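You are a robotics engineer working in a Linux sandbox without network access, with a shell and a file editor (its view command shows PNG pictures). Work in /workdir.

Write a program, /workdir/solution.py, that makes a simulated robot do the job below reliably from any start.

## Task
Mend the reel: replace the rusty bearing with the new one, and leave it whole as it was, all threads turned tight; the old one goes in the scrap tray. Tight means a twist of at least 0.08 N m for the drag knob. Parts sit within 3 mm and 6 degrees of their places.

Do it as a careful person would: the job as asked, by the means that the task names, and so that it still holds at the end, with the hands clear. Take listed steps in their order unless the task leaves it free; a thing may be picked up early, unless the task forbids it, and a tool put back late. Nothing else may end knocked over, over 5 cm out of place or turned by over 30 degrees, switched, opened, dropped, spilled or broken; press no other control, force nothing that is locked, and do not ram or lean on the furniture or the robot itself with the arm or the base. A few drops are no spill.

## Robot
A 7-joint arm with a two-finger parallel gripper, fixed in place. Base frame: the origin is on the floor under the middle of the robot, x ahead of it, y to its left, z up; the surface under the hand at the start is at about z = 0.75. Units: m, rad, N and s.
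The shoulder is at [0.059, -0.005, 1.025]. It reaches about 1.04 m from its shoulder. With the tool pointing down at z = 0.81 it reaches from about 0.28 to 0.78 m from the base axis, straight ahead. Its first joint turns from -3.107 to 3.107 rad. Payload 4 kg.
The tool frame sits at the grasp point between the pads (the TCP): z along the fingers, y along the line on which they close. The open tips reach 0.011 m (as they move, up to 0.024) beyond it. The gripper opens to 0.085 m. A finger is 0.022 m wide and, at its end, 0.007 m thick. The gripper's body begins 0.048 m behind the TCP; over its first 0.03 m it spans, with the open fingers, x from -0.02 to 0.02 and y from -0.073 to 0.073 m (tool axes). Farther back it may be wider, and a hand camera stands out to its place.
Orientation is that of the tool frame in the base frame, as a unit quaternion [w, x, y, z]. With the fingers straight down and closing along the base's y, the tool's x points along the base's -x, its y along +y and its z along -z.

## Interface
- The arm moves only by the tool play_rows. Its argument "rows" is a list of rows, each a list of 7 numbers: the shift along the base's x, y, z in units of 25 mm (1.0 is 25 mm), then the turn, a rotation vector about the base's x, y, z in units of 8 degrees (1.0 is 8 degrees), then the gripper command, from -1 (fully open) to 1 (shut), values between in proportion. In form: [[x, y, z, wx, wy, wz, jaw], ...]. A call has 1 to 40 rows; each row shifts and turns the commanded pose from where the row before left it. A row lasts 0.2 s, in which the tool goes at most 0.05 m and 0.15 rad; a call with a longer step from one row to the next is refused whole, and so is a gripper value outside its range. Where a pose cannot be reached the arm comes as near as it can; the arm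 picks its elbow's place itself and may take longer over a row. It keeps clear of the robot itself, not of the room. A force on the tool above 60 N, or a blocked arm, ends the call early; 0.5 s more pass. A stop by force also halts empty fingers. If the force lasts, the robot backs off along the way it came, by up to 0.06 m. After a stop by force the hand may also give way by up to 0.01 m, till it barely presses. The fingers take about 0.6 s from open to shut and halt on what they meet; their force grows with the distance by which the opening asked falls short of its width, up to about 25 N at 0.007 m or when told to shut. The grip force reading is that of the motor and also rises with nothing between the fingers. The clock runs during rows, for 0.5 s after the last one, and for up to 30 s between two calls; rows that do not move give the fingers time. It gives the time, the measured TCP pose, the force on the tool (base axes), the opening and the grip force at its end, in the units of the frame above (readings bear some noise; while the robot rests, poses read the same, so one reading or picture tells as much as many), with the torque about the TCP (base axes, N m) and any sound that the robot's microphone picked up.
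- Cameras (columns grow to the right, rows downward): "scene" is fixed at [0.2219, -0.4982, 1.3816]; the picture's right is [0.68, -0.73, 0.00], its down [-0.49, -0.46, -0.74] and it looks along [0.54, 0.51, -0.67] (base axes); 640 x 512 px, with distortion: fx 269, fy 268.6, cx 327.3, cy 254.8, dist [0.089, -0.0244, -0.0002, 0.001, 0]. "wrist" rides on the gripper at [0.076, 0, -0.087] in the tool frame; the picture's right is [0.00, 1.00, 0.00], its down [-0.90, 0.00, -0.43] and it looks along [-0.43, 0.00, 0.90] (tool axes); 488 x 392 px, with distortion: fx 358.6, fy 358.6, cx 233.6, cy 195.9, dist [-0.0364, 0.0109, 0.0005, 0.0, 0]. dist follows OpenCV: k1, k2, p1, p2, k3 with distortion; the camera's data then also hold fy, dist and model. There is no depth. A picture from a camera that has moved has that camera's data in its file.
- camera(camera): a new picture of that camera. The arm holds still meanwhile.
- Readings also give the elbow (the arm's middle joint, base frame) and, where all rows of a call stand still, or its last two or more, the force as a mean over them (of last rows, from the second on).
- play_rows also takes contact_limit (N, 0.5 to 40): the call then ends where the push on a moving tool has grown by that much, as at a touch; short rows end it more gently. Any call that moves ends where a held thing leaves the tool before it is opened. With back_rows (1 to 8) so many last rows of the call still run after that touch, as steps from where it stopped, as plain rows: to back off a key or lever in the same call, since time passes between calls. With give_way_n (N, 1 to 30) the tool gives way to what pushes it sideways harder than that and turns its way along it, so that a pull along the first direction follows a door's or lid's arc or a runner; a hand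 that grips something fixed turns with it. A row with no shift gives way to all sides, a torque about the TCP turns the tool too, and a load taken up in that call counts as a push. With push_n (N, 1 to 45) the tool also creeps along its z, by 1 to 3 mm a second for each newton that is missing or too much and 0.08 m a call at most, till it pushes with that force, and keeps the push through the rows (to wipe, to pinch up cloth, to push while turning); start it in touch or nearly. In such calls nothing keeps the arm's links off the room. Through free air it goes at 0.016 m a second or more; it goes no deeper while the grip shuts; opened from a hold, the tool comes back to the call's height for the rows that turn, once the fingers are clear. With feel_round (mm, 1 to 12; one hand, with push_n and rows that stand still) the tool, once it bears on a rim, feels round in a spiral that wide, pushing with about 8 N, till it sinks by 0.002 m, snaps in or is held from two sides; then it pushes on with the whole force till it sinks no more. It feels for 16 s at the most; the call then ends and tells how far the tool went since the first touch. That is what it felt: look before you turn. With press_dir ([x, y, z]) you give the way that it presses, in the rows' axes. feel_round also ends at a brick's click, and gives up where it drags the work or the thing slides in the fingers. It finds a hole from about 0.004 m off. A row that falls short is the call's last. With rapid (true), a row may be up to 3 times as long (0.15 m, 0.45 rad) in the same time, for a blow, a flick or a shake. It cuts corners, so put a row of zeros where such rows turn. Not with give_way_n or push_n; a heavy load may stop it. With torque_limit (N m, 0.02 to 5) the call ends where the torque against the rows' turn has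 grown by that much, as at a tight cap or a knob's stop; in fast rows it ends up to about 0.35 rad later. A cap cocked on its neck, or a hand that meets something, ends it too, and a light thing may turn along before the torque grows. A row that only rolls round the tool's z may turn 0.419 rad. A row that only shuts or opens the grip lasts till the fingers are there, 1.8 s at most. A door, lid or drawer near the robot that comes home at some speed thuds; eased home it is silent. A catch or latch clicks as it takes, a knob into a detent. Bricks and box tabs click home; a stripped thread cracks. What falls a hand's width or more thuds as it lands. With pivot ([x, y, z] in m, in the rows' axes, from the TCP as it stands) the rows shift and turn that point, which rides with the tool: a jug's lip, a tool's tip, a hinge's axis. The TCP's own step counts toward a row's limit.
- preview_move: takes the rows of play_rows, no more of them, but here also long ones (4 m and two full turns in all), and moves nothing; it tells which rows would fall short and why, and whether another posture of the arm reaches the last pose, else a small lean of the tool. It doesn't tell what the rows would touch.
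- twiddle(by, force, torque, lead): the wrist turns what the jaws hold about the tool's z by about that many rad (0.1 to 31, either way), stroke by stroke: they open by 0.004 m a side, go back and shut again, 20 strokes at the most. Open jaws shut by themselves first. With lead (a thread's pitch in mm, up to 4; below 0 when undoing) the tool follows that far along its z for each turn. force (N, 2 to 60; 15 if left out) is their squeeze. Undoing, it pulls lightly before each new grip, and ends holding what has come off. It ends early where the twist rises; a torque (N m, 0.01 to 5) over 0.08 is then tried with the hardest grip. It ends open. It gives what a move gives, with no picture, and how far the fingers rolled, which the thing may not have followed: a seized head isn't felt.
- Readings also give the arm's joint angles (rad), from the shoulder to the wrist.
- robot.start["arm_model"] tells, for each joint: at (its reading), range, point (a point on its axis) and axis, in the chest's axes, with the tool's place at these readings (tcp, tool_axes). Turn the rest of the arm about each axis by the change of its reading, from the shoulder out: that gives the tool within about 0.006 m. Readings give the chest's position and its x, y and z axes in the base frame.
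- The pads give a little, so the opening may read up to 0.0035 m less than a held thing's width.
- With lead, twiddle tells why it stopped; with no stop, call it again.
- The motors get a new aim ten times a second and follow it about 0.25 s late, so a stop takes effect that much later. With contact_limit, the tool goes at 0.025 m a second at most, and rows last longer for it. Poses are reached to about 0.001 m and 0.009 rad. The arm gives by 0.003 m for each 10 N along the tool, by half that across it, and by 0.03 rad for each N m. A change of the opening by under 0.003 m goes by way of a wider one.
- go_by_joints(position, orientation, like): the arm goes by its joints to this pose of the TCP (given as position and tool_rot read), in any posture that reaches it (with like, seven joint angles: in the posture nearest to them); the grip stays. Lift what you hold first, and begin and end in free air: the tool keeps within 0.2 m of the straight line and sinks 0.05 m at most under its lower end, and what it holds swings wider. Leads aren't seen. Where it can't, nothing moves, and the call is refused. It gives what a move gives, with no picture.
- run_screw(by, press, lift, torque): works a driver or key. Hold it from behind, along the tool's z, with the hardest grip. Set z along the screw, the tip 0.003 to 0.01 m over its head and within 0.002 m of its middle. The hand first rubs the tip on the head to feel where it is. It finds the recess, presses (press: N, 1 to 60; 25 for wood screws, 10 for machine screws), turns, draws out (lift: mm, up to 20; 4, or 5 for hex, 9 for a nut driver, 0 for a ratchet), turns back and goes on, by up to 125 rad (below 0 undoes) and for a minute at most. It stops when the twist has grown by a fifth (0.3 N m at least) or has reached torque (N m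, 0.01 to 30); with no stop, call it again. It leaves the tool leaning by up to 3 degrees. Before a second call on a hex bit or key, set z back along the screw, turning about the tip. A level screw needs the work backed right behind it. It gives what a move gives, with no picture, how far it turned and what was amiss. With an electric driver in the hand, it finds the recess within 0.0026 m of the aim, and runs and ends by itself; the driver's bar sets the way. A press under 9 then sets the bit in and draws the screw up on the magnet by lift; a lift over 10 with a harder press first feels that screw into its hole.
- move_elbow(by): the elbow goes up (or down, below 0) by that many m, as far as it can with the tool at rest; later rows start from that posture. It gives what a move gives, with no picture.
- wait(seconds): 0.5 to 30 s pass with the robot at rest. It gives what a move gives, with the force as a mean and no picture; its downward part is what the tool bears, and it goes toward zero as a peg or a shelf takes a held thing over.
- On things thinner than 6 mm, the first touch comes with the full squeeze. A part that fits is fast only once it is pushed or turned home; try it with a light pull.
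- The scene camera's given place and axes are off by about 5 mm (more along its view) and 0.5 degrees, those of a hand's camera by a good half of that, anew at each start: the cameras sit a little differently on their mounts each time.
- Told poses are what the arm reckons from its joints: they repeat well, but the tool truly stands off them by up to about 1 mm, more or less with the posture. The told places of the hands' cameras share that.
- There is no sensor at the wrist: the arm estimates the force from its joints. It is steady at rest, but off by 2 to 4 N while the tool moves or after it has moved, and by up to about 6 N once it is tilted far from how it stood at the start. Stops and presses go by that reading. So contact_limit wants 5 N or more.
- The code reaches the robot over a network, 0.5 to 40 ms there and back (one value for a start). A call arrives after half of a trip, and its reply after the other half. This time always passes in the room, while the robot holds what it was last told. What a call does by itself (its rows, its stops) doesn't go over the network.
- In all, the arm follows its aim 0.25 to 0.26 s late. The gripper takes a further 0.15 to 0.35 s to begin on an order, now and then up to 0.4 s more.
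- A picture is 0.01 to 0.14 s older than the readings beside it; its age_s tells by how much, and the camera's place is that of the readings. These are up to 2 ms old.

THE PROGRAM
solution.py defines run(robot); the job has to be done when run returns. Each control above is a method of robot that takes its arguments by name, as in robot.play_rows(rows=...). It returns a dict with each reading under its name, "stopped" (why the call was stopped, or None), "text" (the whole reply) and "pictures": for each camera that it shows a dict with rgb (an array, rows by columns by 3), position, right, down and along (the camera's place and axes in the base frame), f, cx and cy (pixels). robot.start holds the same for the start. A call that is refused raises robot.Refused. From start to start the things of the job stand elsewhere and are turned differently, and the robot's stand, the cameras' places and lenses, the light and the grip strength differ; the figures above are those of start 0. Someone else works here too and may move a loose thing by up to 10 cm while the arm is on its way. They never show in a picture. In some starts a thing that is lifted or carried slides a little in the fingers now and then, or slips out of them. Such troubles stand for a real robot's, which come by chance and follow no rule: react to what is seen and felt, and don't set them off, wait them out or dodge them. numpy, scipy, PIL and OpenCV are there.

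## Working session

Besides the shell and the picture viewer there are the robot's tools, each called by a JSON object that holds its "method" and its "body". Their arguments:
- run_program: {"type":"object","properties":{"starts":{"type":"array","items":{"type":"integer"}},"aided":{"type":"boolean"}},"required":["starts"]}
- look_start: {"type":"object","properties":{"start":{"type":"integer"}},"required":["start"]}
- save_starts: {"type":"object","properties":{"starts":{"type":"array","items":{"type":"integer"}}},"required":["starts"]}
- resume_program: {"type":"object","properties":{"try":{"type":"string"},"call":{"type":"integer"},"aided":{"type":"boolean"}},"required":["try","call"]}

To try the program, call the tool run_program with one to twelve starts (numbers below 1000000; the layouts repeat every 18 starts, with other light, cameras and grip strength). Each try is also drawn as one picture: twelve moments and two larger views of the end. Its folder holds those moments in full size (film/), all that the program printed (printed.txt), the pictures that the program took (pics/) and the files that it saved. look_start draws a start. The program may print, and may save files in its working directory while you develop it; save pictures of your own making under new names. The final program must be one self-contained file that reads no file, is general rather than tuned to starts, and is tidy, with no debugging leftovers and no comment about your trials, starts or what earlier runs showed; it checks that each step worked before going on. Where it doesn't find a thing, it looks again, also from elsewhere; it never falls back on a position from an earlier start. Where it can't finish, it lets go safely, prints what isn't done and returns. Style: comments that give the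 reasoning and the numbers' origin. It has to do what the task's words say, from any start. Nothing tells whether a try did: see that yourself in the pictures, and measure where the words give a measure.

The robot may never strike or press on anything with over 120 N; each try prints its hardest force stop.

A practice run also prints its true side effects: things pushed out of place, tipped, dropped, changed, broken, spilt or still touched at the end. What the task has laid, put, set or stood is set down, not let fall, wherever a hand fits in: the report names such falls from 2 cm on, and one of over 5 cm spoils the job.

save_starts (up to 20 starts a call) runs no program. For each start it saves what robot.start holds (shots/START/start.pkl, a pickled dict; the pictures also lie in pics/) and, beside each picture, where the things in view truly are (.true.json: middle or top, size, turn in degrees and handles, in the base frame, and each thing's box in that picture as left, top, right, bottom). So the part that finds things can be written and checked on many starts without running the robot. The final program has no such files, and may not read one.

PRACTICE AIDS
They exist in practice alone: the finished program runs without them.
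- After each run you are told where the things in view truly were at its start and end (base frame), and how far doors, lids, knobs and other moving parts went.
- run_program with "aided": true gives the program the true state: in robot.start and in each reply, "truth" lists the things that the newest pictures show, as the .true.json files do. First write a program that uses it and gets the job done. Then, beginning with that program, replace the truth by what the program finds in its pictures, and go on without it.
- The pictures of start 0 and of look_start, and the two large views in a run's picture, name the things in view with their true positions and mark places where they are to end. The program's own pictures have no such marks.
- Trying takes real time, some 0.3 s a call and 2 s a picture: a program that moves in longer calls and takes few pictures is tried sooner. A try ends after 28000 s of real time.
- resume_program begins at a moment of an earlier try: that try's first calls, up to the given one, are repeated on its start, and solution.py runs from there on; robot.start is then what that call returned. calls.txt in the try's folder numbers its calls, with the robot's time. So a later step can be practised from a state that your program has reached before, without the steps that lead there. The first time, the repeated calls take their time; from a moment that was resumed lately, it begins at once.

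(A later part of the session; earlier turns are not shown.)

View /workdir/dev/m1.png

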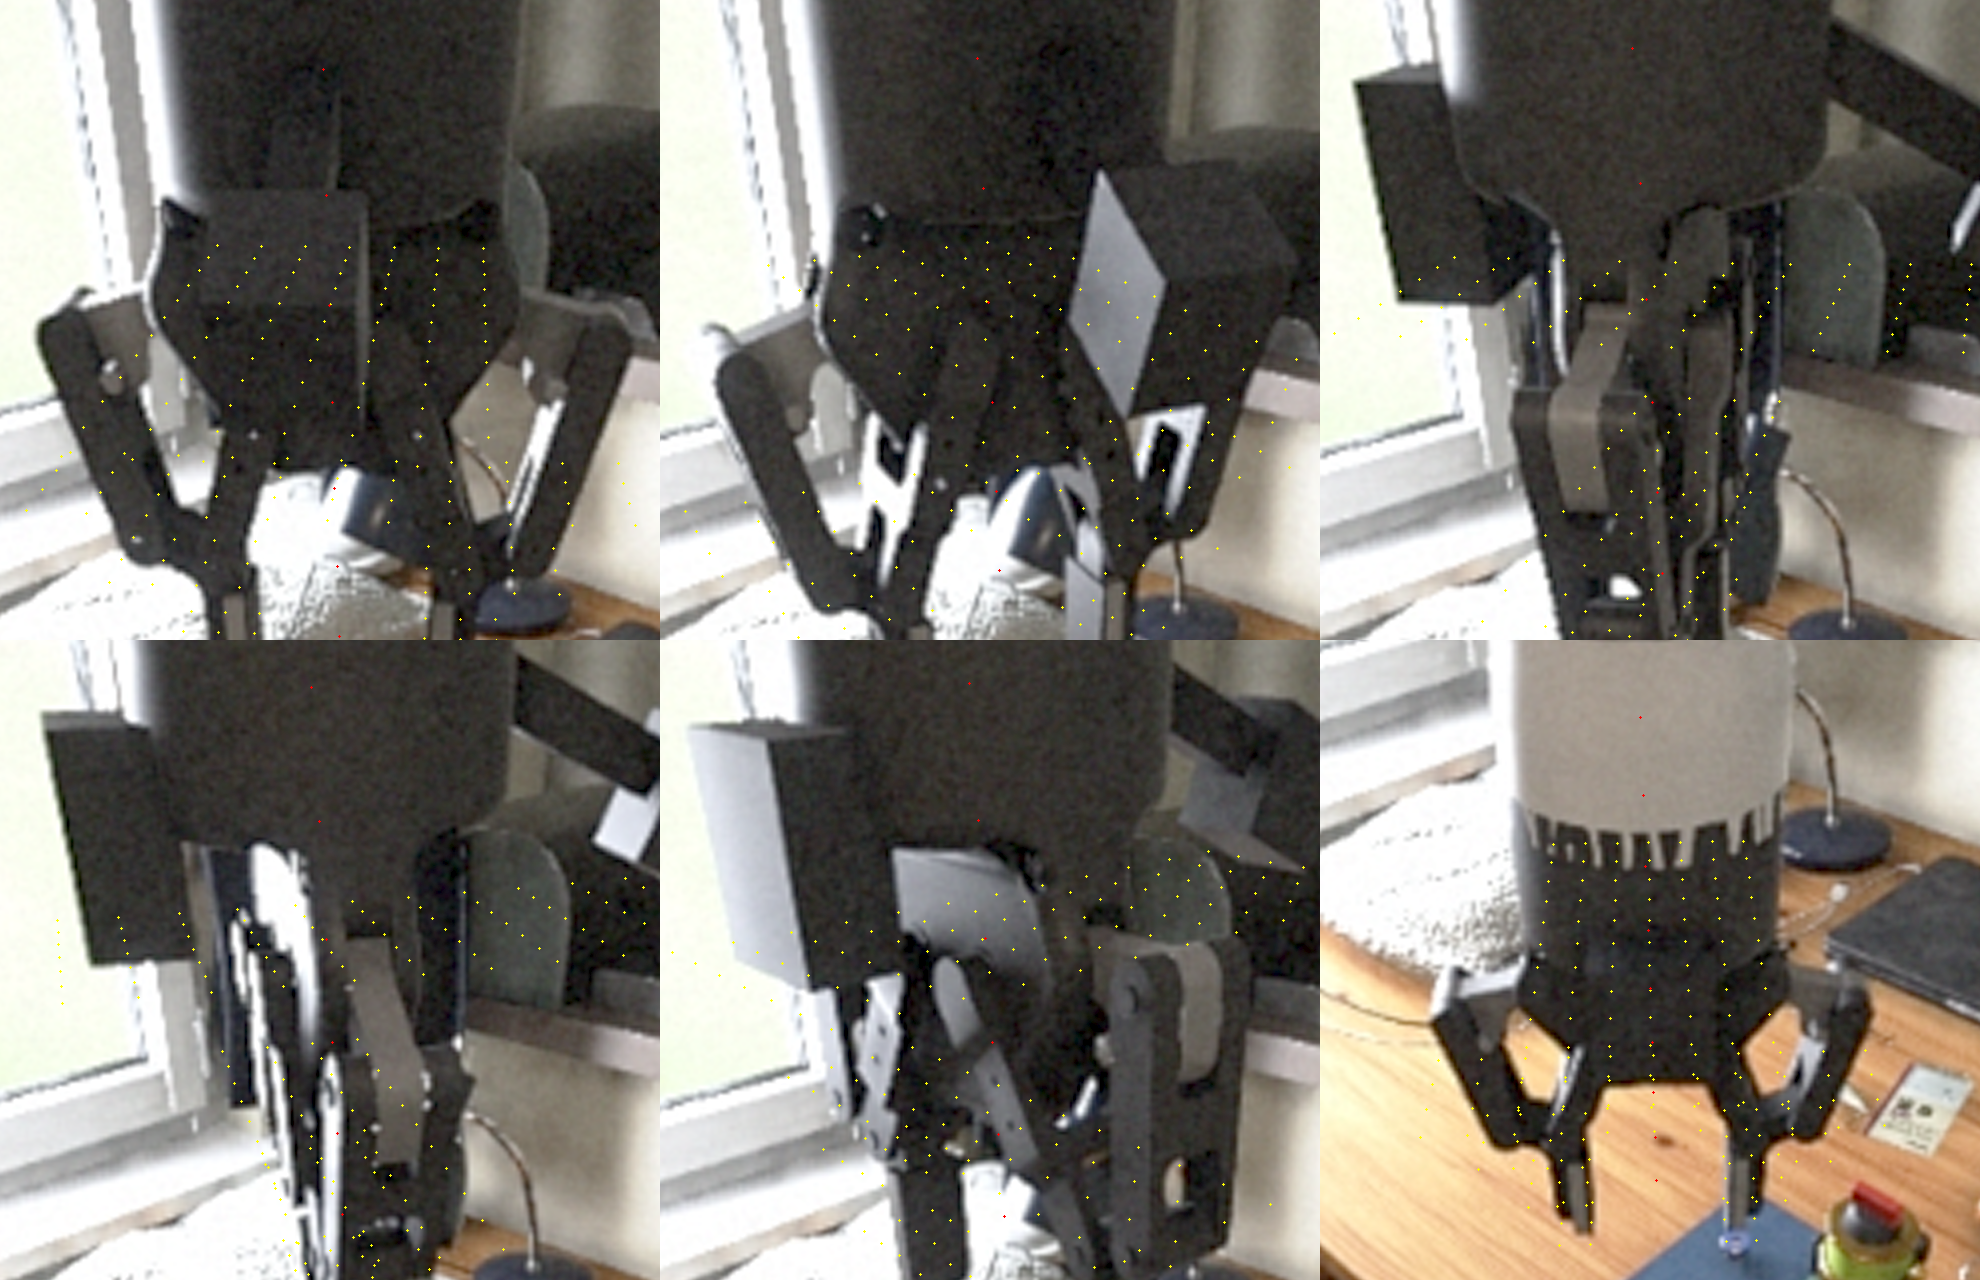

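```bash
cd /workdir && wc -l src/*.py && cat src/a_things.py src/b_vision.py
```

```text
  152 src/a_things.py
  175 src/b_vision.py
  147 src/c_hand.py
  312 src/d_bench.py
  296 src/e_job.py
 1082 total
"""Mend the reel: swap its rusty bearing for the new one and put it together again.

The drag knob and the spool are taken off and stood on the mat, the old bearing is
set down in the tray, and the new bearing, the spool and the knob go on the shaft.
Things are found by fitting their outlines to colour edges in the hand camera's
pictures. Each is looked at afresh just before it is gripped and again in the hand,
because it may have been moved or may have slid.

Lengths are in m and angles in degrees unless a comment says otherwise.
"""
from collections import namedtuple
from contextlib import suppress
from dataclasses import dataclass

import cv2
import numpy as np
from scipy.ndimage import maximum_filter
from scipy.spatial.distance import cdist
from scipy.spatial.transform import Rotation


class Failed(Exception):
    """The job cannot go on."""


class Slipped(Exception):
    """The part is not, or no longer, properly in the hand."""


# ---------------------------------------------------------------- geometry

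def turn(axis, degrees):
    return Rotation.from_euler(axis, degrees, degrees=True).as_matrix()


def nearest(angle, to, period):
    """The angle, give or take whole periods, that lies nearest to another."""
    return angle + period * round((to - angle) / period)


class Pose:
    """A frame: origin p and axes R. Calling it maps its points into the outer frame."""

    def __init__(self, p, R=np.eye(3)):
        self.p, self.R = np.array(p, float), R

    def __call__(self, points):
        return points @ self.R.T + self.p

    def __matmul__(self, inner):
        return Pose(self(inner.p), self.R @ inner.R)

    def inverse(self):
        return Pose(-self.p @ self.R, self.R.T)

    def nudged(self, by):
        """Shifted by by[:3] and turned by the rotation vector by[3:] (rad), in its own axes."""
        return self @ Pose(by[:3], Rotation.from_rotvec(by[3:]).as_matrix())

    @property
    def yaw(self):
        return np.degrees(np.arctan2(self.R[1, 0], self.R[0, 0]))

    @property
    def tilt(self):
        return np.degrees(np.arccos(np.clip(self.R[2, 2], -1, 1)))


def lathe(*profile, sides=60):
    """Points on circles about z, one circle for each (radius, height) in mm."""
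    t = np.arange(sides) * 2 * np.pi / sides
    return np.vstack([np.c_[r * np.cos(t), r * np.sin(t), np.full(sides, z)]
                      for r, z in profile]) / 1000


def block(xs, ys, *profile):
    """Points of a box whose corners, centred at xs and ys, are rounded by the profile (mm)."""
    return np.vstack([lathe(*profile, sides=16) + [x / 1000, y / 1000, 0] for x in xs for y in ys])


def posts(*rows):
    """Upright cylinders (x, y, radius, top), given in mm."""
    return np.array(rows) / 1000


# ---------------------------------------------------------------- the things

# The table's height is the task's; all other sizes are measured on the things themselves.
TABLE = 0.750
MAT = TABLE + 0.010
MAT_HALF = np.array([0.180, 0.110])
TRAY_INSIDE = np.array([0.034, 0.026])      # half sizes
TRAY_FLOOR = 0.004      # above the tray's foot
REEL_BASE = 0.012       # top of the reel's green base, above its foot
PEG = 0.008             # how high the peg holds the new bearing over the mat
SHAFT_TIP = 0.164       # above the reel's foot
PITCH = 0.001           # of the knob's thread
THREAD = 0.006          # how far the knob travels on it

# A convex cloud of points, and the colour that lies just inside or just outside its silhouette.
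Outline = namedtuple("Outline", "points colour inside")


@dataclass(frozen=True, eq=False)
class Thing:
    """Something to be found. Its frame stands on its underside, with z along its axis."""
    name: str
    outlines: tuple     # the first is the one it is searched by
    bulk: np.ndarray    # posts that enclose it, for keeping the hand clear
    period: int         # it looks the same again after this turn; 0 if it is round


@dataclass(frozen=True, eq=False)
class Part(Thing):
    """Something that goes on the shaft."""
    seat: float         # its underside above the reel's foot, when it is in place
    grip: float         # the TCP above its underside, when it is held
    width: float        # the opening that holds it
    clear: float        # the opening with which the fingers pass it


# The reel's origin is under the shaft, and its x points to the stub of rod.
REEL = Thing(
    "reel", (Outline(block((-44, 75), (-70, 70), (0, 0), (0, 11.6)), "green", True),),
    posts((0, 0, 4, 164), (0, 0, 30, 109), (0, 36, 9, 140), (0, -36, 9, 140),   # shaft, rotor
          (55, 0, 14, 112), (-35, 63, 16, 65), (-12, 42, 14, 60),               # rod, crank
          *[(x, y, 23, 12) for x in (-26, 15, 57) for y in (-52, -17, 17, 52)]), 360)
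TRAY = Thing(
    "tray", (Outline(block((-30.2, 30.2), (-23.1, 23.1), (8, 0), (8.7, 16)), "red", True),),
    posts(*[(x, y, 4, 16) for x in range(-36, 37, 8) for y in (-29, 29)],
          *[(x, y, 4, 16) for x in (-37, 37) for y in range(-24, 25, 8)]), 180)

# The knob's x runs along its wing. The finger tips reach 24.5 mm past the TCP, so they
# hold the upper 11 mm of the wing and stay 2 mm over the cone.
KNOB = Part(
    "drag knob",
    (Outline(block((-14.2, 14.2), (-2.3, 2.3), (2.8, 13), (2.8, 23.2), (2, 25.2), (0, 26)),
             "red", True),),
    posts((0, 0, 18, 26)), 180, seat=0.154, grip=0.0395, width=0.010, clear=0.048)
CONE = Outline(lathe((18, 0), (15, 11)), "gold", False)     # shows against the spool
# The spool is held by its flange, so far up the pads that the tips end 3 mm over its skirt.
SPOOL = Part(
    "spool",
    (Outline(lathe((28, 43.8), (28, 47.5)), "gold", True), Outline(lathe((4.15, 48)), "gold", False)),
    posts((0, 0, 29, 48)), 0, seat=0.106, grip=0.041, width=0.053, clear=0.075)
# A bearing is held as deep as the rotor under it allows: the tips end 4 mm below it.
BEARING = dict(bulk=posts((0, 0, 11, 7)), period=0, seat=0.116, grip=0.0205, width=0.021, clear=0.040)
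NEW = Part("new bearing", (Outline(lathe((9.15, 7)), "seal", True),
                           Outline(lathe((6, 7)), "seal", False)), **BEARING)
OLD = Part("old bearing", (Outline(lathe((11, 0), (11, 7)), "rust", True),
                           Outline(lathe((3.9, 7)), "rust", False)), **BEARING)


# ---------------------------------------------------------------- seeing

# Hue, half the width of the hue window, and least saturation. Hue hardly changes with
# the light, while brightness does. The table's wood, at a hue of 24 to 27, is in none.
COLOURS = {"red": (0, 9, 0.45), "rust": (13, 7, 0.45), "gold": (41, 11, 0.5),
           "green": (148, 25, 0.25), "blue": (219, 18, 0.25)}
# How far the hand camera may sit off its told place (m, then rad, in its own axes).
MOUNT_DOUBT = np.array([0.002, 0.002, 0.004, 0.004, 0.004, 0.004])
# How far a fit may shift and turn a thing (m, then rad, in the thing's own axes).
LEVEL = np.array([0.01, 0.01, 0, 0, 0, 0.2])
ANY_HEIGHT = LEVEL + [0, 0, 0.01, 0, 0, 0]
SLID = np.array([0, 0.0003, 0.005, 0, 0, 0])
ASKEW = np.array([0.004, 0.0003, 0.005, 0, 0.15, 0])
SWELL = 0.6             # pixels

Fit = namedtuple("Fit", "pose support mount")


def ramp(value, low, high):
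    return np.clip((value - low) / (high - low), 0, 1)


def sample(image, uv):
    uv = uv.astype(np.float32)
    return cv2.remap(image, uv[..., 0], uv[..., 1], cv2.INTER_LINEAR)


class View:
    """A picture with its camera; for the hand camera, also where the fingers were."""

    def __init__(self, picture, mount=None, hand=None, opening=0.0):
        axes = np.array([picture["right"], picture["down"], picture["along"]]).T
        self.camera = Pose(picture["position"], axes).nudged(np.zeros(6) if mount is None else mount)
        self.doubt = MOUNT_DOUBT * (mount is None)
        self.focal = np.array([picture["f"], picture.get("fy", picture["f"])])
        self.middle = np.array([picture["cx"], picture["cy"]])
        self.dist = picture.get("dist", np.zeros(5))
        self.hand, self.opening = hand, opening
        self.rgb = cv2.GaussianBlur(picture["rgb"].astype(np.float32) / 255, (0, 0), 0.6)
        self.size = np.array(self.rgb.shape[1::-1])
        hue, sat, val = cv2.split(cv2.cvtColor(self.rgb, cv2.COLOR_RGB2HSV))
        self.colour = {name: ramp(abs((hue - mid + 180) % 360 - 180), half + 2, half - 2)
                       * ramp(sat, least - 0.08, least + 0.08) * ramp(val, 0.03, 0.07)
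                       for name, (mid, half, least) in COLOURS.items()}
        # The bearing's seal has the mat's hue, but is either purer or much stronger.
        blue = self.colour["blue"]
        mat = blue >= min(0.5, blue.max())
        stronger, brighter = (v / (float(np.median(v[mat])) + 1e-3) for v in (sat * val, val))
        self.colour["seal"] = blue * np.maximum(ramp(sat, 0.55, 0.7), ramp(stronger, 1.4, 1.9))
        # Paper is as grey as the floor, but brighter.
        self.colour["pale"] = ramp(sat, 0.35, 0.25) * ramp(brighter, 1.1, 1.4)

    def project(self, points, camera=None):
        q = (camera or self.camera).inverse()(points)
        x, y = (q[:, :2] / np.maximum(q[:, 2:], 1e-3)).T
        k1, k2, p1, p2, k3 = self.dist
        r2 = np.minimum(x * x + y * y, 2.5)     # past the corners the polynomial would fold back
        gain = 1 + r2 * (k1 + r2 * (k2 + r2 * k3))
        return np.c_[x * gain + 2 * p1 * x * y + p2 * (r2 + 2 * x * x),
                     y * gain + 2 * p2 * x * y + p1 * (r2 + 2 * y * y)] * self.focal + self.middle

    def shows(self, points):
        """Which points lie in the picture and not behind a finger."""
        uv = self.project(points)
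        shown = (uv > 2).all(1) & (uv < self.size - 3).all(1)
        if self.hand:
            eye, q = self.hand.inverse()(self.camera.p), self.hand.inverse()(points)
            for x in (-0.012, 0, 0.012):    # where each ray crosses the fingers' 22 mm width
                share = np.clip((x - eye[0]) / np.maximum(q[:, 0] - eye[0], 1e-6), 0, 1)
                cross = eye + share[:, None] * (q - eye)
                shown &= ~((abs(cross[:, 0]) < 0.0125) & (cross[:, 2] > -finger_reach(self.opening))
                           & (abs(cross[:, 1]) > self.opening / 2 - 0.001))
        return shown

    def plan(self, colour, centre, span, cell, z):
        """A colour as seen from straight above in the plane at z, and the cells' places."""
        steps = np.arange(-span, span, cell)
        xy = np.stack(np.meshgrid(centre[0] + steps, centre[1] + steps), axis=-1)
        points = np.c_[xy.reshape(-1, 2), np.full(len(steps) ** 2, z)]
        seen = sample(self.colour[colour], self.project(points).reshape(xy.shape))
        return seen * self.shows(points).reshape(seen.shape), xy


def edges(view, camera, outline, pose, reach):
    """Match an outline's silhouette to colour edges up to reach pixels across it.

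    Gives the matched points (in the thing's frame), the silhouette's outward normals
    there, the edges' pixels, and how many of the points tried could have been seen.
    """
    uv = view.project(pose(outline.points), camera)
    a = cv2.convexHull(uv.astype(np.float32), returnPoints=False)[:, 0]
    b = np.roll(a, -1)
    length = np.linalg.norm(uv[b] - uv[a], axis=1) + 1e-9
    end = np.cumsum(length)
    count = int(np.clip(end[-1] / 3, 24, 120))
    along = (np.arange(count) + 0.5) * end[-1] / count
    k = np.searchsorted(end, along)
    share = ((end[k] - along) / length[k])[:, None]
    points = outline.points[a[k]] * share + outline.points[b[k]] * (1 - share)
    normal = (uv[b] - uv[a])[k, ::-1] * [1, -1] / length[k, None]
    uv = view.project(pose(points), camera)

    # The colour class tells which edge is meant; the plain gradient places it.
    reach = min(reach, max(2, end[-1] // 18))       # stay off a small outline's far side
    across = np.arange(-reach - 3, reach + 3.1, 0.5)
    lines = uv[:, None] + normal[:, None] * across[:, None]
    rgb, member = sample(view.rgb, lines), sample(view.colour[outline.colour], lines)
    gradient = np.linalg.norm(rgb[:, 5:-3] - rgb[:, 3:-5], axis=2)
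    drop = (member[:, :-8] - member[:, 8:]) * (1 if outline.inside else -1)
    across = across[4:-4]
    peak = np.argmax(gradient * np.maximum(drop, 0) * np.exp(-0.5 * (across / reach) ** 2), axis=1)
    weight = (abs(across - across[peak, None]) < 1.1) * gradient ** 2 + 1e-12
    target = uv + normal * (weight @ across / weight.sum(1))[:, None]
    shown = view.shows(pose(points))
    found = shown & (drop[np.arange(count), peak] > 0.5)
    return points[found], normal[found], target[found], max(shown.sum(), count / 2)


def fit(views, outlines, pose, spread):
    """Move a thing, and the camera if its mount is in doubt, till outlines and edges agree.

    The support is the share of each outline that ends within 1.5 pixels of an edge.
    """
    # Blur and glare push an edge in or out all round, so each outline may swell a little too.
    scale = np.r_[spread, views[0].doubt, np.full(len(outlines), SWELL)]
    basis = np.diag(scale)[scale > 0]
    x = np.zeros(len(basis))        # the unknowns, in units of their spread

    def placed(x):
        change = x @ basis
        return pose.nudged(change[:6]), [view.camera.nudged(change[6:12]) for view in views]

    def misses(x):
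        moved, cameras = placed(x)
        return [((view.project(moved(points), camera) - target) * normal).sum(1) + swell
                for view, camera, row in zip(views, cameras, matches)
                for (points, normal, target, _), swell in zip(row, (x @ basis)[12:])]

    for reach in (14, 8, 5, 3, 2):
        moved, cameras = placed(x)
        matches = [[edges(view, camera, outline, moved, reach) for outline in outlines]
                   for view, camera in zip(views, cameras)]
        miss = np.concatenate(misses(x))
        slope = np.array([np.concatenate(misses(x + step)) - miss
                          for step in 1e-3 * np.eye(len(x))]).T / 1e-3
        step = np.zeros(len(x))
        for _ in range(8):
            # Cauchy weights shed false edges; some six neighbours err alike and count as one.
            weighted = slope.T / ((reach / 4) ** 2 + (miss + slope @ step) ** 2) / 6
            step = -np.linalg.solve(weighted @ slope + np.eye(len(x)), weighted @ miss + x)
        x = x + step
    tried = [match[3] for row in matches for match in row]
    support = [(abs(miss) < 1.5).sum() / count for miss, count in zip(misses(x), tried)]
    return Fit(placed(x)[0], np.reshape(support, (len(views), -1)).mean(0), (x @ basis)[6:12])


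def candidates(view, thing, centre, span):
    """The likeliest upright poses: where the thing's colour fills its top and stops at its edge."""
    outline = thing.outlines[0]
    cell = np.ptp(outline.points[:, :2], axis=0).max() / 22
    seen, xy = view.plan(outline.colour, centre, span, cell, MAT + outline.points[:, 2].max())
    yaws = np.arange(0, max(thing.period, 1), 10)
    scores = []
    for yaw in yaws:
        corners = (outline.points @ turn("z", yaw).T)[:, :2] / cell + 22
        top = np.zeros((45, 45), np.float32)
        cv2.fillConvexPoly(top, cv2.convexHull(np.round(corners * 16).astype(np.int32)), 1, shift=4)
        band = cv2.dilate(top, np.ones((7, 7))) - top
        scores.append(cv2.filter2D(seen, -1, top / top.sum() - band / band.sum()))
    scores = np.array(scores)
    peaks = np.argwhere((scores == maximum_filter(scores, (3, 9, 9), mode="wrap")) & (scores > 0.15))
    peaks = sorted(peaks, key=lambda peak: -scores[tuple(peak)])[:6]
    return [Pose([*xy[row, column], MAT], turn("z", yaws[k])) for k, row, column in peaks]
```

```bash
cd /workdir && cat src/c_hand.py src/d_bench.py
```

```text
# ---------------------------------------------------------------- the arm

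# The hand frame is the tool frame turned over: z up the fingers, the camera toward -x.
OVER = np.diag([-1.0, 1.0, -1.0])
SHOULDER = np.array([0.059, -0.005, 1.025])
WIDE = 0.085
MARGIN = 0.014          # kept between the hand and all else while travelling


def finger_reach(opening):
    """How far the tips stand past the TCP; they swing forward as they close."""
    return np.interp(opening, (0.025, 0.055, WIDE), (0.0245, 0.0195, 0.011))


def hand_points(opening, part=None, in_hand=None):
    """Points on the underside of the hand and of a part that it holds, in the hand frame."""
    half = max(opening, part.width if part else 0) / 2
    slabs = [(-0.011, 0.011, half, half + 0.011, -finger_reach(2 * half)),  # finger tips
             (-0.012, 0.012, half, half + 0.020, 0.0),                      # finger links
             (-0.014, 0.014, half, half + 0.034, 0.02),
             (-0.020, 0.020, 0, 0.073, 0.04),                               # knuckles
             (-0.097, 0.057, 0, 0.035, 0.08)]                               # camera and palm
    points = np.array([(x, side * y, z) for x0, x1, y0, y1, z in slabs for side in (-1, 1)
                       for x in np.linspace(x0, x1, int((x1 - x0) / 0.015) + 2)
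                       for y in np.linspace(y0, y1, int((y1 - y0) / 0.015) + 2)])
    if not part:
        return points
    radius, height = part.bulk[0, 2:] * 1000
    return np.vstack([points, in_hand(lathe((radius, 0), (radius / 2, 0), (radius, height), sides=12))])


def bearing_of(xy):
    """The direction from the shoulder to a place."""
    return np.degrees(np.arctan2(xy[1] - SHOULDER[1], xy[0] - SHOULDER[0]))


def ceiling(xy):
    """The highest TCP with the fingers down, 10 mm short of a straight arm.

    Of the arm's reach, 0.735 m lie between shoulder and wrist, and 0.31 m hang below that.
    """
    out = np.linalg.norm(xy - SHOULDER[:2], axis=-1)
    return SHOULDER[2] + np.sqrt(np.maximum(0.735 ** 2 - out ** 2, 0)) - 0.31 - 0.01


def middle_yaw(xy):
    """The yaw at which the last joint is in the middle of its range."""
    return bearing_of(xy) + 180


def yaws_at(xy, yaw, period):
    """The yaws, whole periods off the given one, that leave the last joint 20 degrees to spare."""
    middle = middle_yaw(xy)
    return [y for y in nearest(yaw, middle, period) + period * np.arange(-12, 13) if abs(y - middle) <= 155]


class Arm:
    """Turns wanted poses into rows, and so has to keep track of the commanded pose."""

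    def __init__(self, robot):
        self.robot = robot
        self.opening = WIDE
        self.adopt(robot.start)

    @property
    def hand(self):
        """The measured hand frame."""
        w, x, y, z = self.reading["tool_rot"]
        return Pose(self.reading["position"], Rotation.from_quat([x, y, z, w]).as_matrix() @ OVER)

    @property
    def state(self):
        """The commanded x, y, z, yaw and pitch."""
        return np.r_[self.aim.p, self.yaw, self.pitch]

    def adopt(self, reading):
        """After a stop, rows go on from where the tool is."""
        self.reading = reading
        self.aim = self.hand
        R = self.aim.R
        wound = middle_yaw(self.aim.p) + np.degrees(reading["joint angles"][6])
        self.yaw = nearest(np.degrees(np.arctan2(-R[0, 1], R[1, 1])), wound, 360)
        self.pitch = np.degrees(np.arctan2(-R[2, 0], R[2, 2]))

    def swing_to(self, xy, z, yaw):
        """Go by the joints into the plain elbow-up posture that all later rows rely on."""
        x, y, k, w = Rotation.from_matrix(turn("z", yaw) @ OVER).as_quat().tolist()
        like = [-np.radians(bearing_of(xy)), 0.5, 0, 1.2, 0, 1.4, np.radians(yaw - middle_yaw(xy))]
        self.adopt(self.robot.go_by_joints(position=[float(v) for v in (*xy, z)],
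                                           orientation=[w, x, y, k], like=[float(q) for q in like]))

    def go(self, *legs, **guards):
        """Play legs one after another, and tell whether all of them ran to their end.

        A leg is a dict of what changes (xy, z, yaw, pitch, opening), and may limit the
        step (m) or the swing (degrees) of its rows.
        """
        rows = []
        start = state = self.state
        if not np.allclose(self.aim.R, turn("ZY", state[3:]), rtol=0, atol=1e-6):
            legs = ({}, *legs)      # a first row takes out the lean left by a stop
        for leg in legs:
            goal = np.r_[leg.get("xy", state[:2]), leg.get("z", state[2]),
                         leg.get("yaw", state[3]), leg.get("pitch", state[4])]
            self.opening = leg.get("opening", self.opening)
            change = goal - state
            rolls_only = not change[[0, 1, 2, 4]].any() and goal[4] == 0
            count = max(np.linalg.norm(change[:3]) / leg.get("step", 0.04),
                        np.linalg.norm(change[3:]) / leg.get("swing", 22.5 if rolls_only else 8))
            for pose in np.linspace(state, goal, max(1, int(np.ceil(count - 1e-6))) + 1)[1:]:
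                aim = Pose(pose[:3], turn("ZY", pose[3:]))
                twist = Rotation.from_matrix(aim.R @ self.aim.R.T).as_rotvec(degrees=True)
                row = np.r_[(aim.p - self.aim.p) / 0.025, twist / 8, 1 - 2 * self.opening / WIDE]
                rows.append(row.round(7).tolist())
                self.aim = aim
            state = goal
        self.yaw, self.pitch = state[3:]
        for first in range(0, len(rows), 40):
            self.reading = self.robot.play_rows(rows=rows[first:first + 40], **guards)
            text = self.reading["text"]
            if self.reading["stopped"] or "stopped" in text or "out of reach" in text:
                self.adopt(self.reading)
                if "row's line" in text:    # after a touch, only what was moving is taken from the tool
                    state = np.where(abs(state - start) > 1e-9, self.state, state)
                    self.aim, (self.yaw, self.pitch) = Pose(state[:3], turn("ZY", state[3:])), state[3:]
                if "left the tool" in text:
                    raise Slipped
                return False
        return True

    def trim(self):
        """In free air, learn how the commanded pose has drifted from its record.

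        Poses scatter by half a millimetre from move to move, so only a third is believed.
        """
        off = self.aim.inverse() @ self.hand
        self.aim = self.aim.nudged(np.r_[off.p, Rotation.from_matrix(off.R).as_rotvec()] / 3)

    def lower(self, z, force=6):
        """Go down to z, slower for the last 12 mm; tell whether nothing was touched."""
        near = min(self.aim.p[2], z + 0.012)
        return self.go(dict(z=near, step=0.005), dict(z=z, step=0.0025), contact_limit=force)

    def rest(self, seconds):
        self.reading = self.robot.wait(seconds=seconds)


# ---------------------------------------------------------------- the bench

def lifted(outline, z):
    return outline._replace(points=outline.points + [0, 0, z])


def within(frame, xy, half):
    """Whether a place lies in the rectangle of these half sizes about a frame."""
    return bool((abs(frame.inverse()(np.r_[xy[:2], frame.p[2]])[:2]) < half).all())


class Bench:
    """What is known of where things are; looks for them and moves the hand among them."""

    def __init__(self, robot):
        self.robot = robot
        self.arm = Arm(robot)
        self.mount = None               # the hand camera's offset, once calibrated
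        self.mat = None
        self.tall = np.zeros((0, 4))    # posts around whatever stands up beside the mat
        self.at = {}                    # loose things, in the base frame
        self.on_shaft = {part: Pose([0, 0, part.seat]) for part in (OLD, SPOOL, KNOB)}
        self.held, self.in_hand = None, None

    def where(self, thing):
        """A thing's pose as last known, or None."""
        return self.at[REEL] @ self.on_shaft[thing] if thing in self.on_shaft else self.at.get(thing)

    def forget(self, thing):
        self.at.pop(thing, None)
        self.on_shaft.pop(thing, None)

    # ---- keeping clear

    def obstacles(self, without=None):
        found = [self.tall]
        for thing in {*self.at, *self.on_shaft} - {without}:
            pose, (x, y, radius, height) = self.where(thing), thing.bulk.T
            middle = pose(np.c_[x, y, height / 2])
            sin, cos = np.sin(np.radians(pose.tilt)), abs(pose.R[2, 2])
            found.append(np.c_[middle[:, :2], radius + sin * height / 4,
                               middle[:, 2] + cos * height / 2 + sin * radius])
        return np.vstack(found)

    def body(self, opening):
        return hand_points(opening, self.held, self.in_hand)

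    @staticmethod
    def room(points, obstacles):
        """The least gap, sideways or upward, between points and posts."""
        sideways = cdist(points[:, :2], obstacles[:, :2]) - obstacles[:, 2]
        return np.maximum(sideways, points[:, 2:] - obstacles[:, 3]).min()

    @staticmethod
    def floor(body, obstacles, xy, yaw, margin=MARGIN):
        """The lowest TCP height at which the body passes over the posts and the mat."""
        points = Pose([*xy, 0], turn("z", yaw))(body)
        over = cdist(points[:, :2], obstacles[:, :2]) - obstacles[:, 2] < margin
        return (np.where(over, obstacles[:, 3], MAT) - points[:, 2:]).max() + margin

    def route(self, xy, yaw, z, opening):
        """Legs that rise, pass over all that stands in the way, and sink toward z as far as is free.

        Far out the arm cannot rise over everything, so the hand may have to turn before
        or after it crosses, or over the reel; failing that, it passes closer by.
        """
        arm = self.arm
        body, obstacles = self.body(max(opening, arm.opening)), self.obstacles()
        here, there, hub = np.r_[arm.aim.p[:2], arm.yaw], np.r_[xy, yaw], self.at[REEL].p[:2]
        for margin in (MARGIN, MARGIN / 2, 0):
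            for via in ([], [(*here[:2], yaw)], [(*xy, here[2])], [(*hub, here[2]), (*hub, yaw)]):
                stops = np.array([here, *via, there])
                way = np.vstack([here] + [
                    np.linspace(a, b, 2 + int(max(abs(b - a) / [0.025, 0.025, 7.5])))[1:]
                    for a, b in zip(stops, stops[1:])])
                need = np.array([self.floor(body, obstacles, p[:2], p[2], margin) for p in way])
                level = max(z, need.max())
                height = np.linspace(max(level, arm.aim.p[2]), level, len(way))
                height = np.minimum(height, ceiling(way[:, :2]))
                if (height >= need).all():
                    legs = [dict(xy=p[:2], yaw=p[2], z=h, pitch=0, opening=opening)
                            for p, h in zip(way, height)]
                    return [dict(z=height[0]), *legs[1:], dict(z=min(max(z, need[-1]), height[-1]))]
        raise Failed("there is no free way to the next place")

    def travel(self, xy, yaw, z, opening=None):
        arrived = self.arm.go(*self.route(xy, yaw, z, self.arm.opening if opening is None else opening))
        self.check_held()
        if not arrived:
            raise Failed("the arm was stopped on its way")
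        self.arm.trim()

    # ---- the part in the hand

    def check_held(self):
        if self.held and self.arm.reading["opening"] < self.held.width - 0.006:
            raise Slipped

    def feel(self, view):
        """See where the part sits in the fingers now.

        Mostly it slides straight down. The camera can hardly tell that from a shift toward
        itself, so a shift or a tilt is only believed if it fits far better.
        """
        def best(pose, steps, spread):
            return max((fit([view], self.held.outlines, pose @ Pose(step), spread) for step in steps),
                       key=lambda result: round(result.support.mean(), 1))

        result = best(view.hand @ self.in_hand, [(0, 0, z) for z in (0, -0.005, -0.01)], SLID)
        if result.support.mean() < 0.7:
            askew = best(result.pose, [(x, 0, 0) for x in (0, -0.005, 0.005)], ASKEW)
            if askew.support.mean() > result.support.mean() + 0.2:
                result = askew
        if result.support.mean() > 0.3:
            self.in_hand = view.hand.inverse() @ result.pose
            self.in_hand.p[1] = 0       # the fingers centre it

    # ---- finding things

    def look(self):
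        picture = self.robot.camera(camera="wrist")["pictures"]["wrist"]
        view = View(picture, self.mount, self.arm.hand, self.arm.reading["opening"])
        if self.held:
            self.feel(view)
        return view

    def outlines(self, thing):
        """A thing's outlines; the reel's include what shows of the parts on it."""
        if thing is not REEL:
            return thing.outlines
        shown = [part for part in (SPOOL, NEW, OLD) if part in self.on_shaft][:1]
        extra = [lifted(part.outlines[0], part.seat) for part in shown]
        if KNOB in self.on_shaft:
            extra.append(lifted(CONE, self.on_shaft[KNOB].p[2]))
        return (*REEL.outlines, *extra)

    def ground(self, thing, xy):
        """The height of what a thing at this place stands on."""
        if isinstance(thing, Part):
            if TRAY in self.at and within(self.at[TRAY], xy, TRAY_INSIDE):
                return self.at[TRAY].p[2] + TRAY_FLOOR
            if within(self.at[REEL] @ Pose([0.0155, 0, 0]), xy, (0.0595, 0.07)):
                return self.at[REEL].p[2] + REEL_BASE
        return MAT if self.mat is None or within(self.mat, xy, MAT_HALF) else TABLE

    def match(self, view, thing):
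        """The pose that fits the picture best, if any fits; first tried is where the thing was."""
        def plain(result):      # the reel hides half of its base, and the hand may hide the rest of it
            return result.support[0] - 0.3 if thing is REEL else min(result.support[0], result.support.mean()) - 0.5

        outlines, before = self.outlines(thing), self.where(thing)
        fits = [fit([view], outlines, before, ANY_HEIGHT)] if before else []
        if not fits or plain(fits[0]) < 0.15:
            depth = view.camera.p[2] - MAT
            centre = view.camera(np.array([0, 0, -depth / view.camera.R[2, 2]]))
            starts = candidates(view, thing, centre, depth)
            if isinstance(thing, Part):
                starts = [start for start in starts if within(self.at[REEL], start.p, 0.33)]
                starts += [self.at[REEL] @ Pose([0, 0, thing.seat], turn("z", yaw))
                           for yaw in range(0, max(thing.period, 1), 30)]
            elif thing is REEL and self.mount is not None:  # its bare base has no front or back
                starts = [start for start in starts if start.R[:, 0] @ before.R[:, 0] > 0]
            fits += [fit([view], outlines, start, ANY_HEIGHT) for start in starts]
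        fits = [result for result in fits if plain(result) > 0]
        return max(fits, key=lambda result: result.support.sum()).pose if fits else None

    def find(self, view, thing):
        """Look for a thing in a picture; note its pose and tell whether it is there."""
        if thing in self.on_shaft and not self.find(view, REEL):
            return False
        pose, before = self.match(view, thing), self.where(thing)
        if not pose:
            return False
        if isinstance(thing, Part):
            local = self.at[REEL].inverse() @ pose
            if np.linalg.norm(local.p[:2]) < 0.005 and local.p[2] > thing.seat - 0.01:
                # A knob that was not left there cannot have screwed itself down.
                z = self.on_shaft[thing].p[2] if thing in self.on_shaft else thing.seat + THREAD * (thing is KNOB)
                self.forget(thing)
                self.on_shaft[thing] = Pose([0, 0, z if abs(z - local.p[2]) < 0.005 else local.p[2]], local.R)
                return True
        # Size alone gives the height to a millimetre or two; what it stands on gives it better.
        levels = [self.ground(thing, pose.p)] + [MAT + PEG] * (thing is NEW)
        level = min(levels, key=lambda z: abs(z - pose.p[2]))
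        if abs(level - pose.p[2]) < 0.005 or not isinstance(thing, Part):
            pose = fit([view], self.outlines(thing), Pose([*pose.p[:2], level], pose.R), LEVEL).pose
        if thing is REEL and before and np.linalg.norm(pose.p - before.p) < 0.002:
            pose = Pose((pose.p + before.p) / 2, pose.R)    # within one picture's error: average
        self.forget(thing)
        self.at[thing] = pose
        return True

    def overlook(self, xy):
        """TCP place, yaw and height from which the camera takes in all of the mat around xy."""
        away = bearing_of(xy)
        spot = xy - 0.1 * turn("z", away)[:2, 0]
        return spot, away + 30, min(1.1, ceiling(spot))

    def views(self):
        """Pictures of the bench from ever farther around the reel, taken as they are asked for."""
        centre, here = self.at[REEL].p[:2], self.arm.aim.p[:2]
        self.travel(here, self.arm.yaw, min(1.0, ceiling(here)))
        yield self.look()
        self.travel(*self.overlook(centre))
        yield self.look()
        for radius in (0.1, 0.24):
            for angle in range(0, 360, 60):
                xy = centre + radius * turn("z", bearing_of(centre) + angle)[:2, 0]
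                yaw = min(yaws_at(xy, self.work_yaw(), 90), key=lambda y: abs(y - self.work_yaw()))
                top = min(1.05, ceiling(xy))
                if (top > max(0.92, self.floor(self.body(WIDE), self.obstacles(), xy, yaw))
                        and np.linalg.norm(xy) > 0.3):
                    self.travel(xy, yaw, top)
                    yield self.look()

    def search(self, thing):
        if not any(self.find(view, thing) for view in self.views()):
            raise Failed(f"the {thing.name} is nowhere to be seen")

    def approach(self, thing, plan, opening=None):
        """Go to where plan() says and look, until the thing is seen where the plan took it to be."""
        for _ in range(6):
            before = self.where(thing)
            self.travel(*plan(), opening)
            if not self.find(self.look(), thing):
                self.search(thing)
                continue
            change = before.inverse() @ self.where(thing)
            turned = thing.period and change.yaw - nearest(0, change.yaw, thing.period)
            if np.linalg.norm(change.p[:2]) < 0.006 and abs(turned) < 6:
                self.travel(*plan())
                return
        raise Failed(f"the {thing.name} cannot be located well enough")

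    def work_yaw(self):
        """The fingers close across the rotor's arms; if it can, the camera takes the crank's side."""
        reel = self.at[REEL]
        return (yaws_at(reel.p, reel.yaw + 270, 360) or yaws_at(reel.p, reel.yaw + 90, 360))[0]

    # ---- getting to know the bench

    def find_reel(self):
        """Try what the fixed camera suggests, then sweep the table with the hand camera."""
        scene = View(self.robot.camera(camera="scene")["pictures"]["scene"])
        hints = [pose.p[:2] for pose in candidates(scene, REEL, (0.4, 0), 0.7)[:1]]
        hints += [SHOULDER[:2] + 0.58 * turn("z", angle)[:2, 0] for angle in (0, -30, -60, 30, 60)]
        for hint in hints:
            spot, yaw, z = self.overlook(hint)
            try:
                self.arm.swing_to(spot, z, yaw)
            except self.robot.Refused:
                continue
            view = self.look()
            if self.find(view, REEL):
                return view
        raise Failed("the reel is nowhere to be seen")

    def calibrate(self):
        """Find the shaft and the hand camera's mount together, from four sides.

        The camera's error turns with the hand while the reel stays, which parts the two.
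        """
        for _ in range(3):
            axis = self.at[REEL].p[:2]
            first = middle_yaw(axis) - 135
            self.travel(axis, first, MAT + 0.225)
            views = []
            for yaw in first + np.arange(0, 360, 90):
                self.arm.go(dict(yaw=yaw))
                views.append(self.look())
            result = fit(views, self.outlines(REEL), self.at[REEL], LEVEL)
            if result.support.min() > 0.4:
                self.at[REEL], self.mount = result.pose, result.mount
                for view in views:
                    view.camera, view.doubt = view.camera.nudged(self.mount), np.zeros(6)
                return views
            self.search(REEL)
        raise Failed("the reel does not look as it should")

    def chart(self, views):
        """Note where the mat lies, and the large pale things beside it: the leaflet stands there."""
        centre, cell = self.at[REEL].p, 0.004

        def patches(colour, z):
            plans = [view.plan(colour, centre, 0.4, cell, z) for view in views]
            mask = (np.max([seen for seen, _ in plans], axis=0) > 0.5).astype(np.uint8)
            count, labels = cv2.connectedComponents(cv2.morphologyEx(mask, cv2.MORPH_OPEN, np.ones((3, 3))))
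            return [plans[0][1][labels == k] for k in range(1, count)]

        cells = max(patches("blue", MAT), key=len, default=None)
        if cells is None:
            raise Failed("the mat cannot be seen")
        middle, (across, along), angle = cv2.minAreaRect(cells.astype(np.float32))
        self.mat = Pose([*middle, MAT], turn("z", angle + 90 * (along > across)))
        # What is pale on the robot's side of the mat is the floor, seen past the table's edge.
        front = self.mat.R[:2, 1] * np.sign(self.mat.inverse()(SHOULDER)[1])
        pale = [xy for patch in patches("pale", TABLE) if len(patch) * cell ** 2 > 0.004 for xy in patch
                if not within(self.mat, xy, MAT_HALF + 0.005) and (xy - middle) @ front < MAT_HALF[1] + 0.02]
        # Posts on a 12 mm grid, as high as the leaflet.
        self.tall = np.array([(*xy, 0.004, TABLE + 0.265) for xy in
                              np.unique(np.round(np.reshape(pale, (-1, 2)) / 0.012), axis=0) * 0.012]).reshape(-1, 4)

    def survey(self):
        overview = self.find_reel()
        views = [overview] + self.calibrate()
        overview.camera, overview.doubt = overview.camera.nudged(self.mount), np.zeros(6)
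        self.chart(views)
        for thing in (TRAY, NEW, KNOB):
            if not any(self.find(view, thing) for view in reversed(views)):
                self.search(thing)
```

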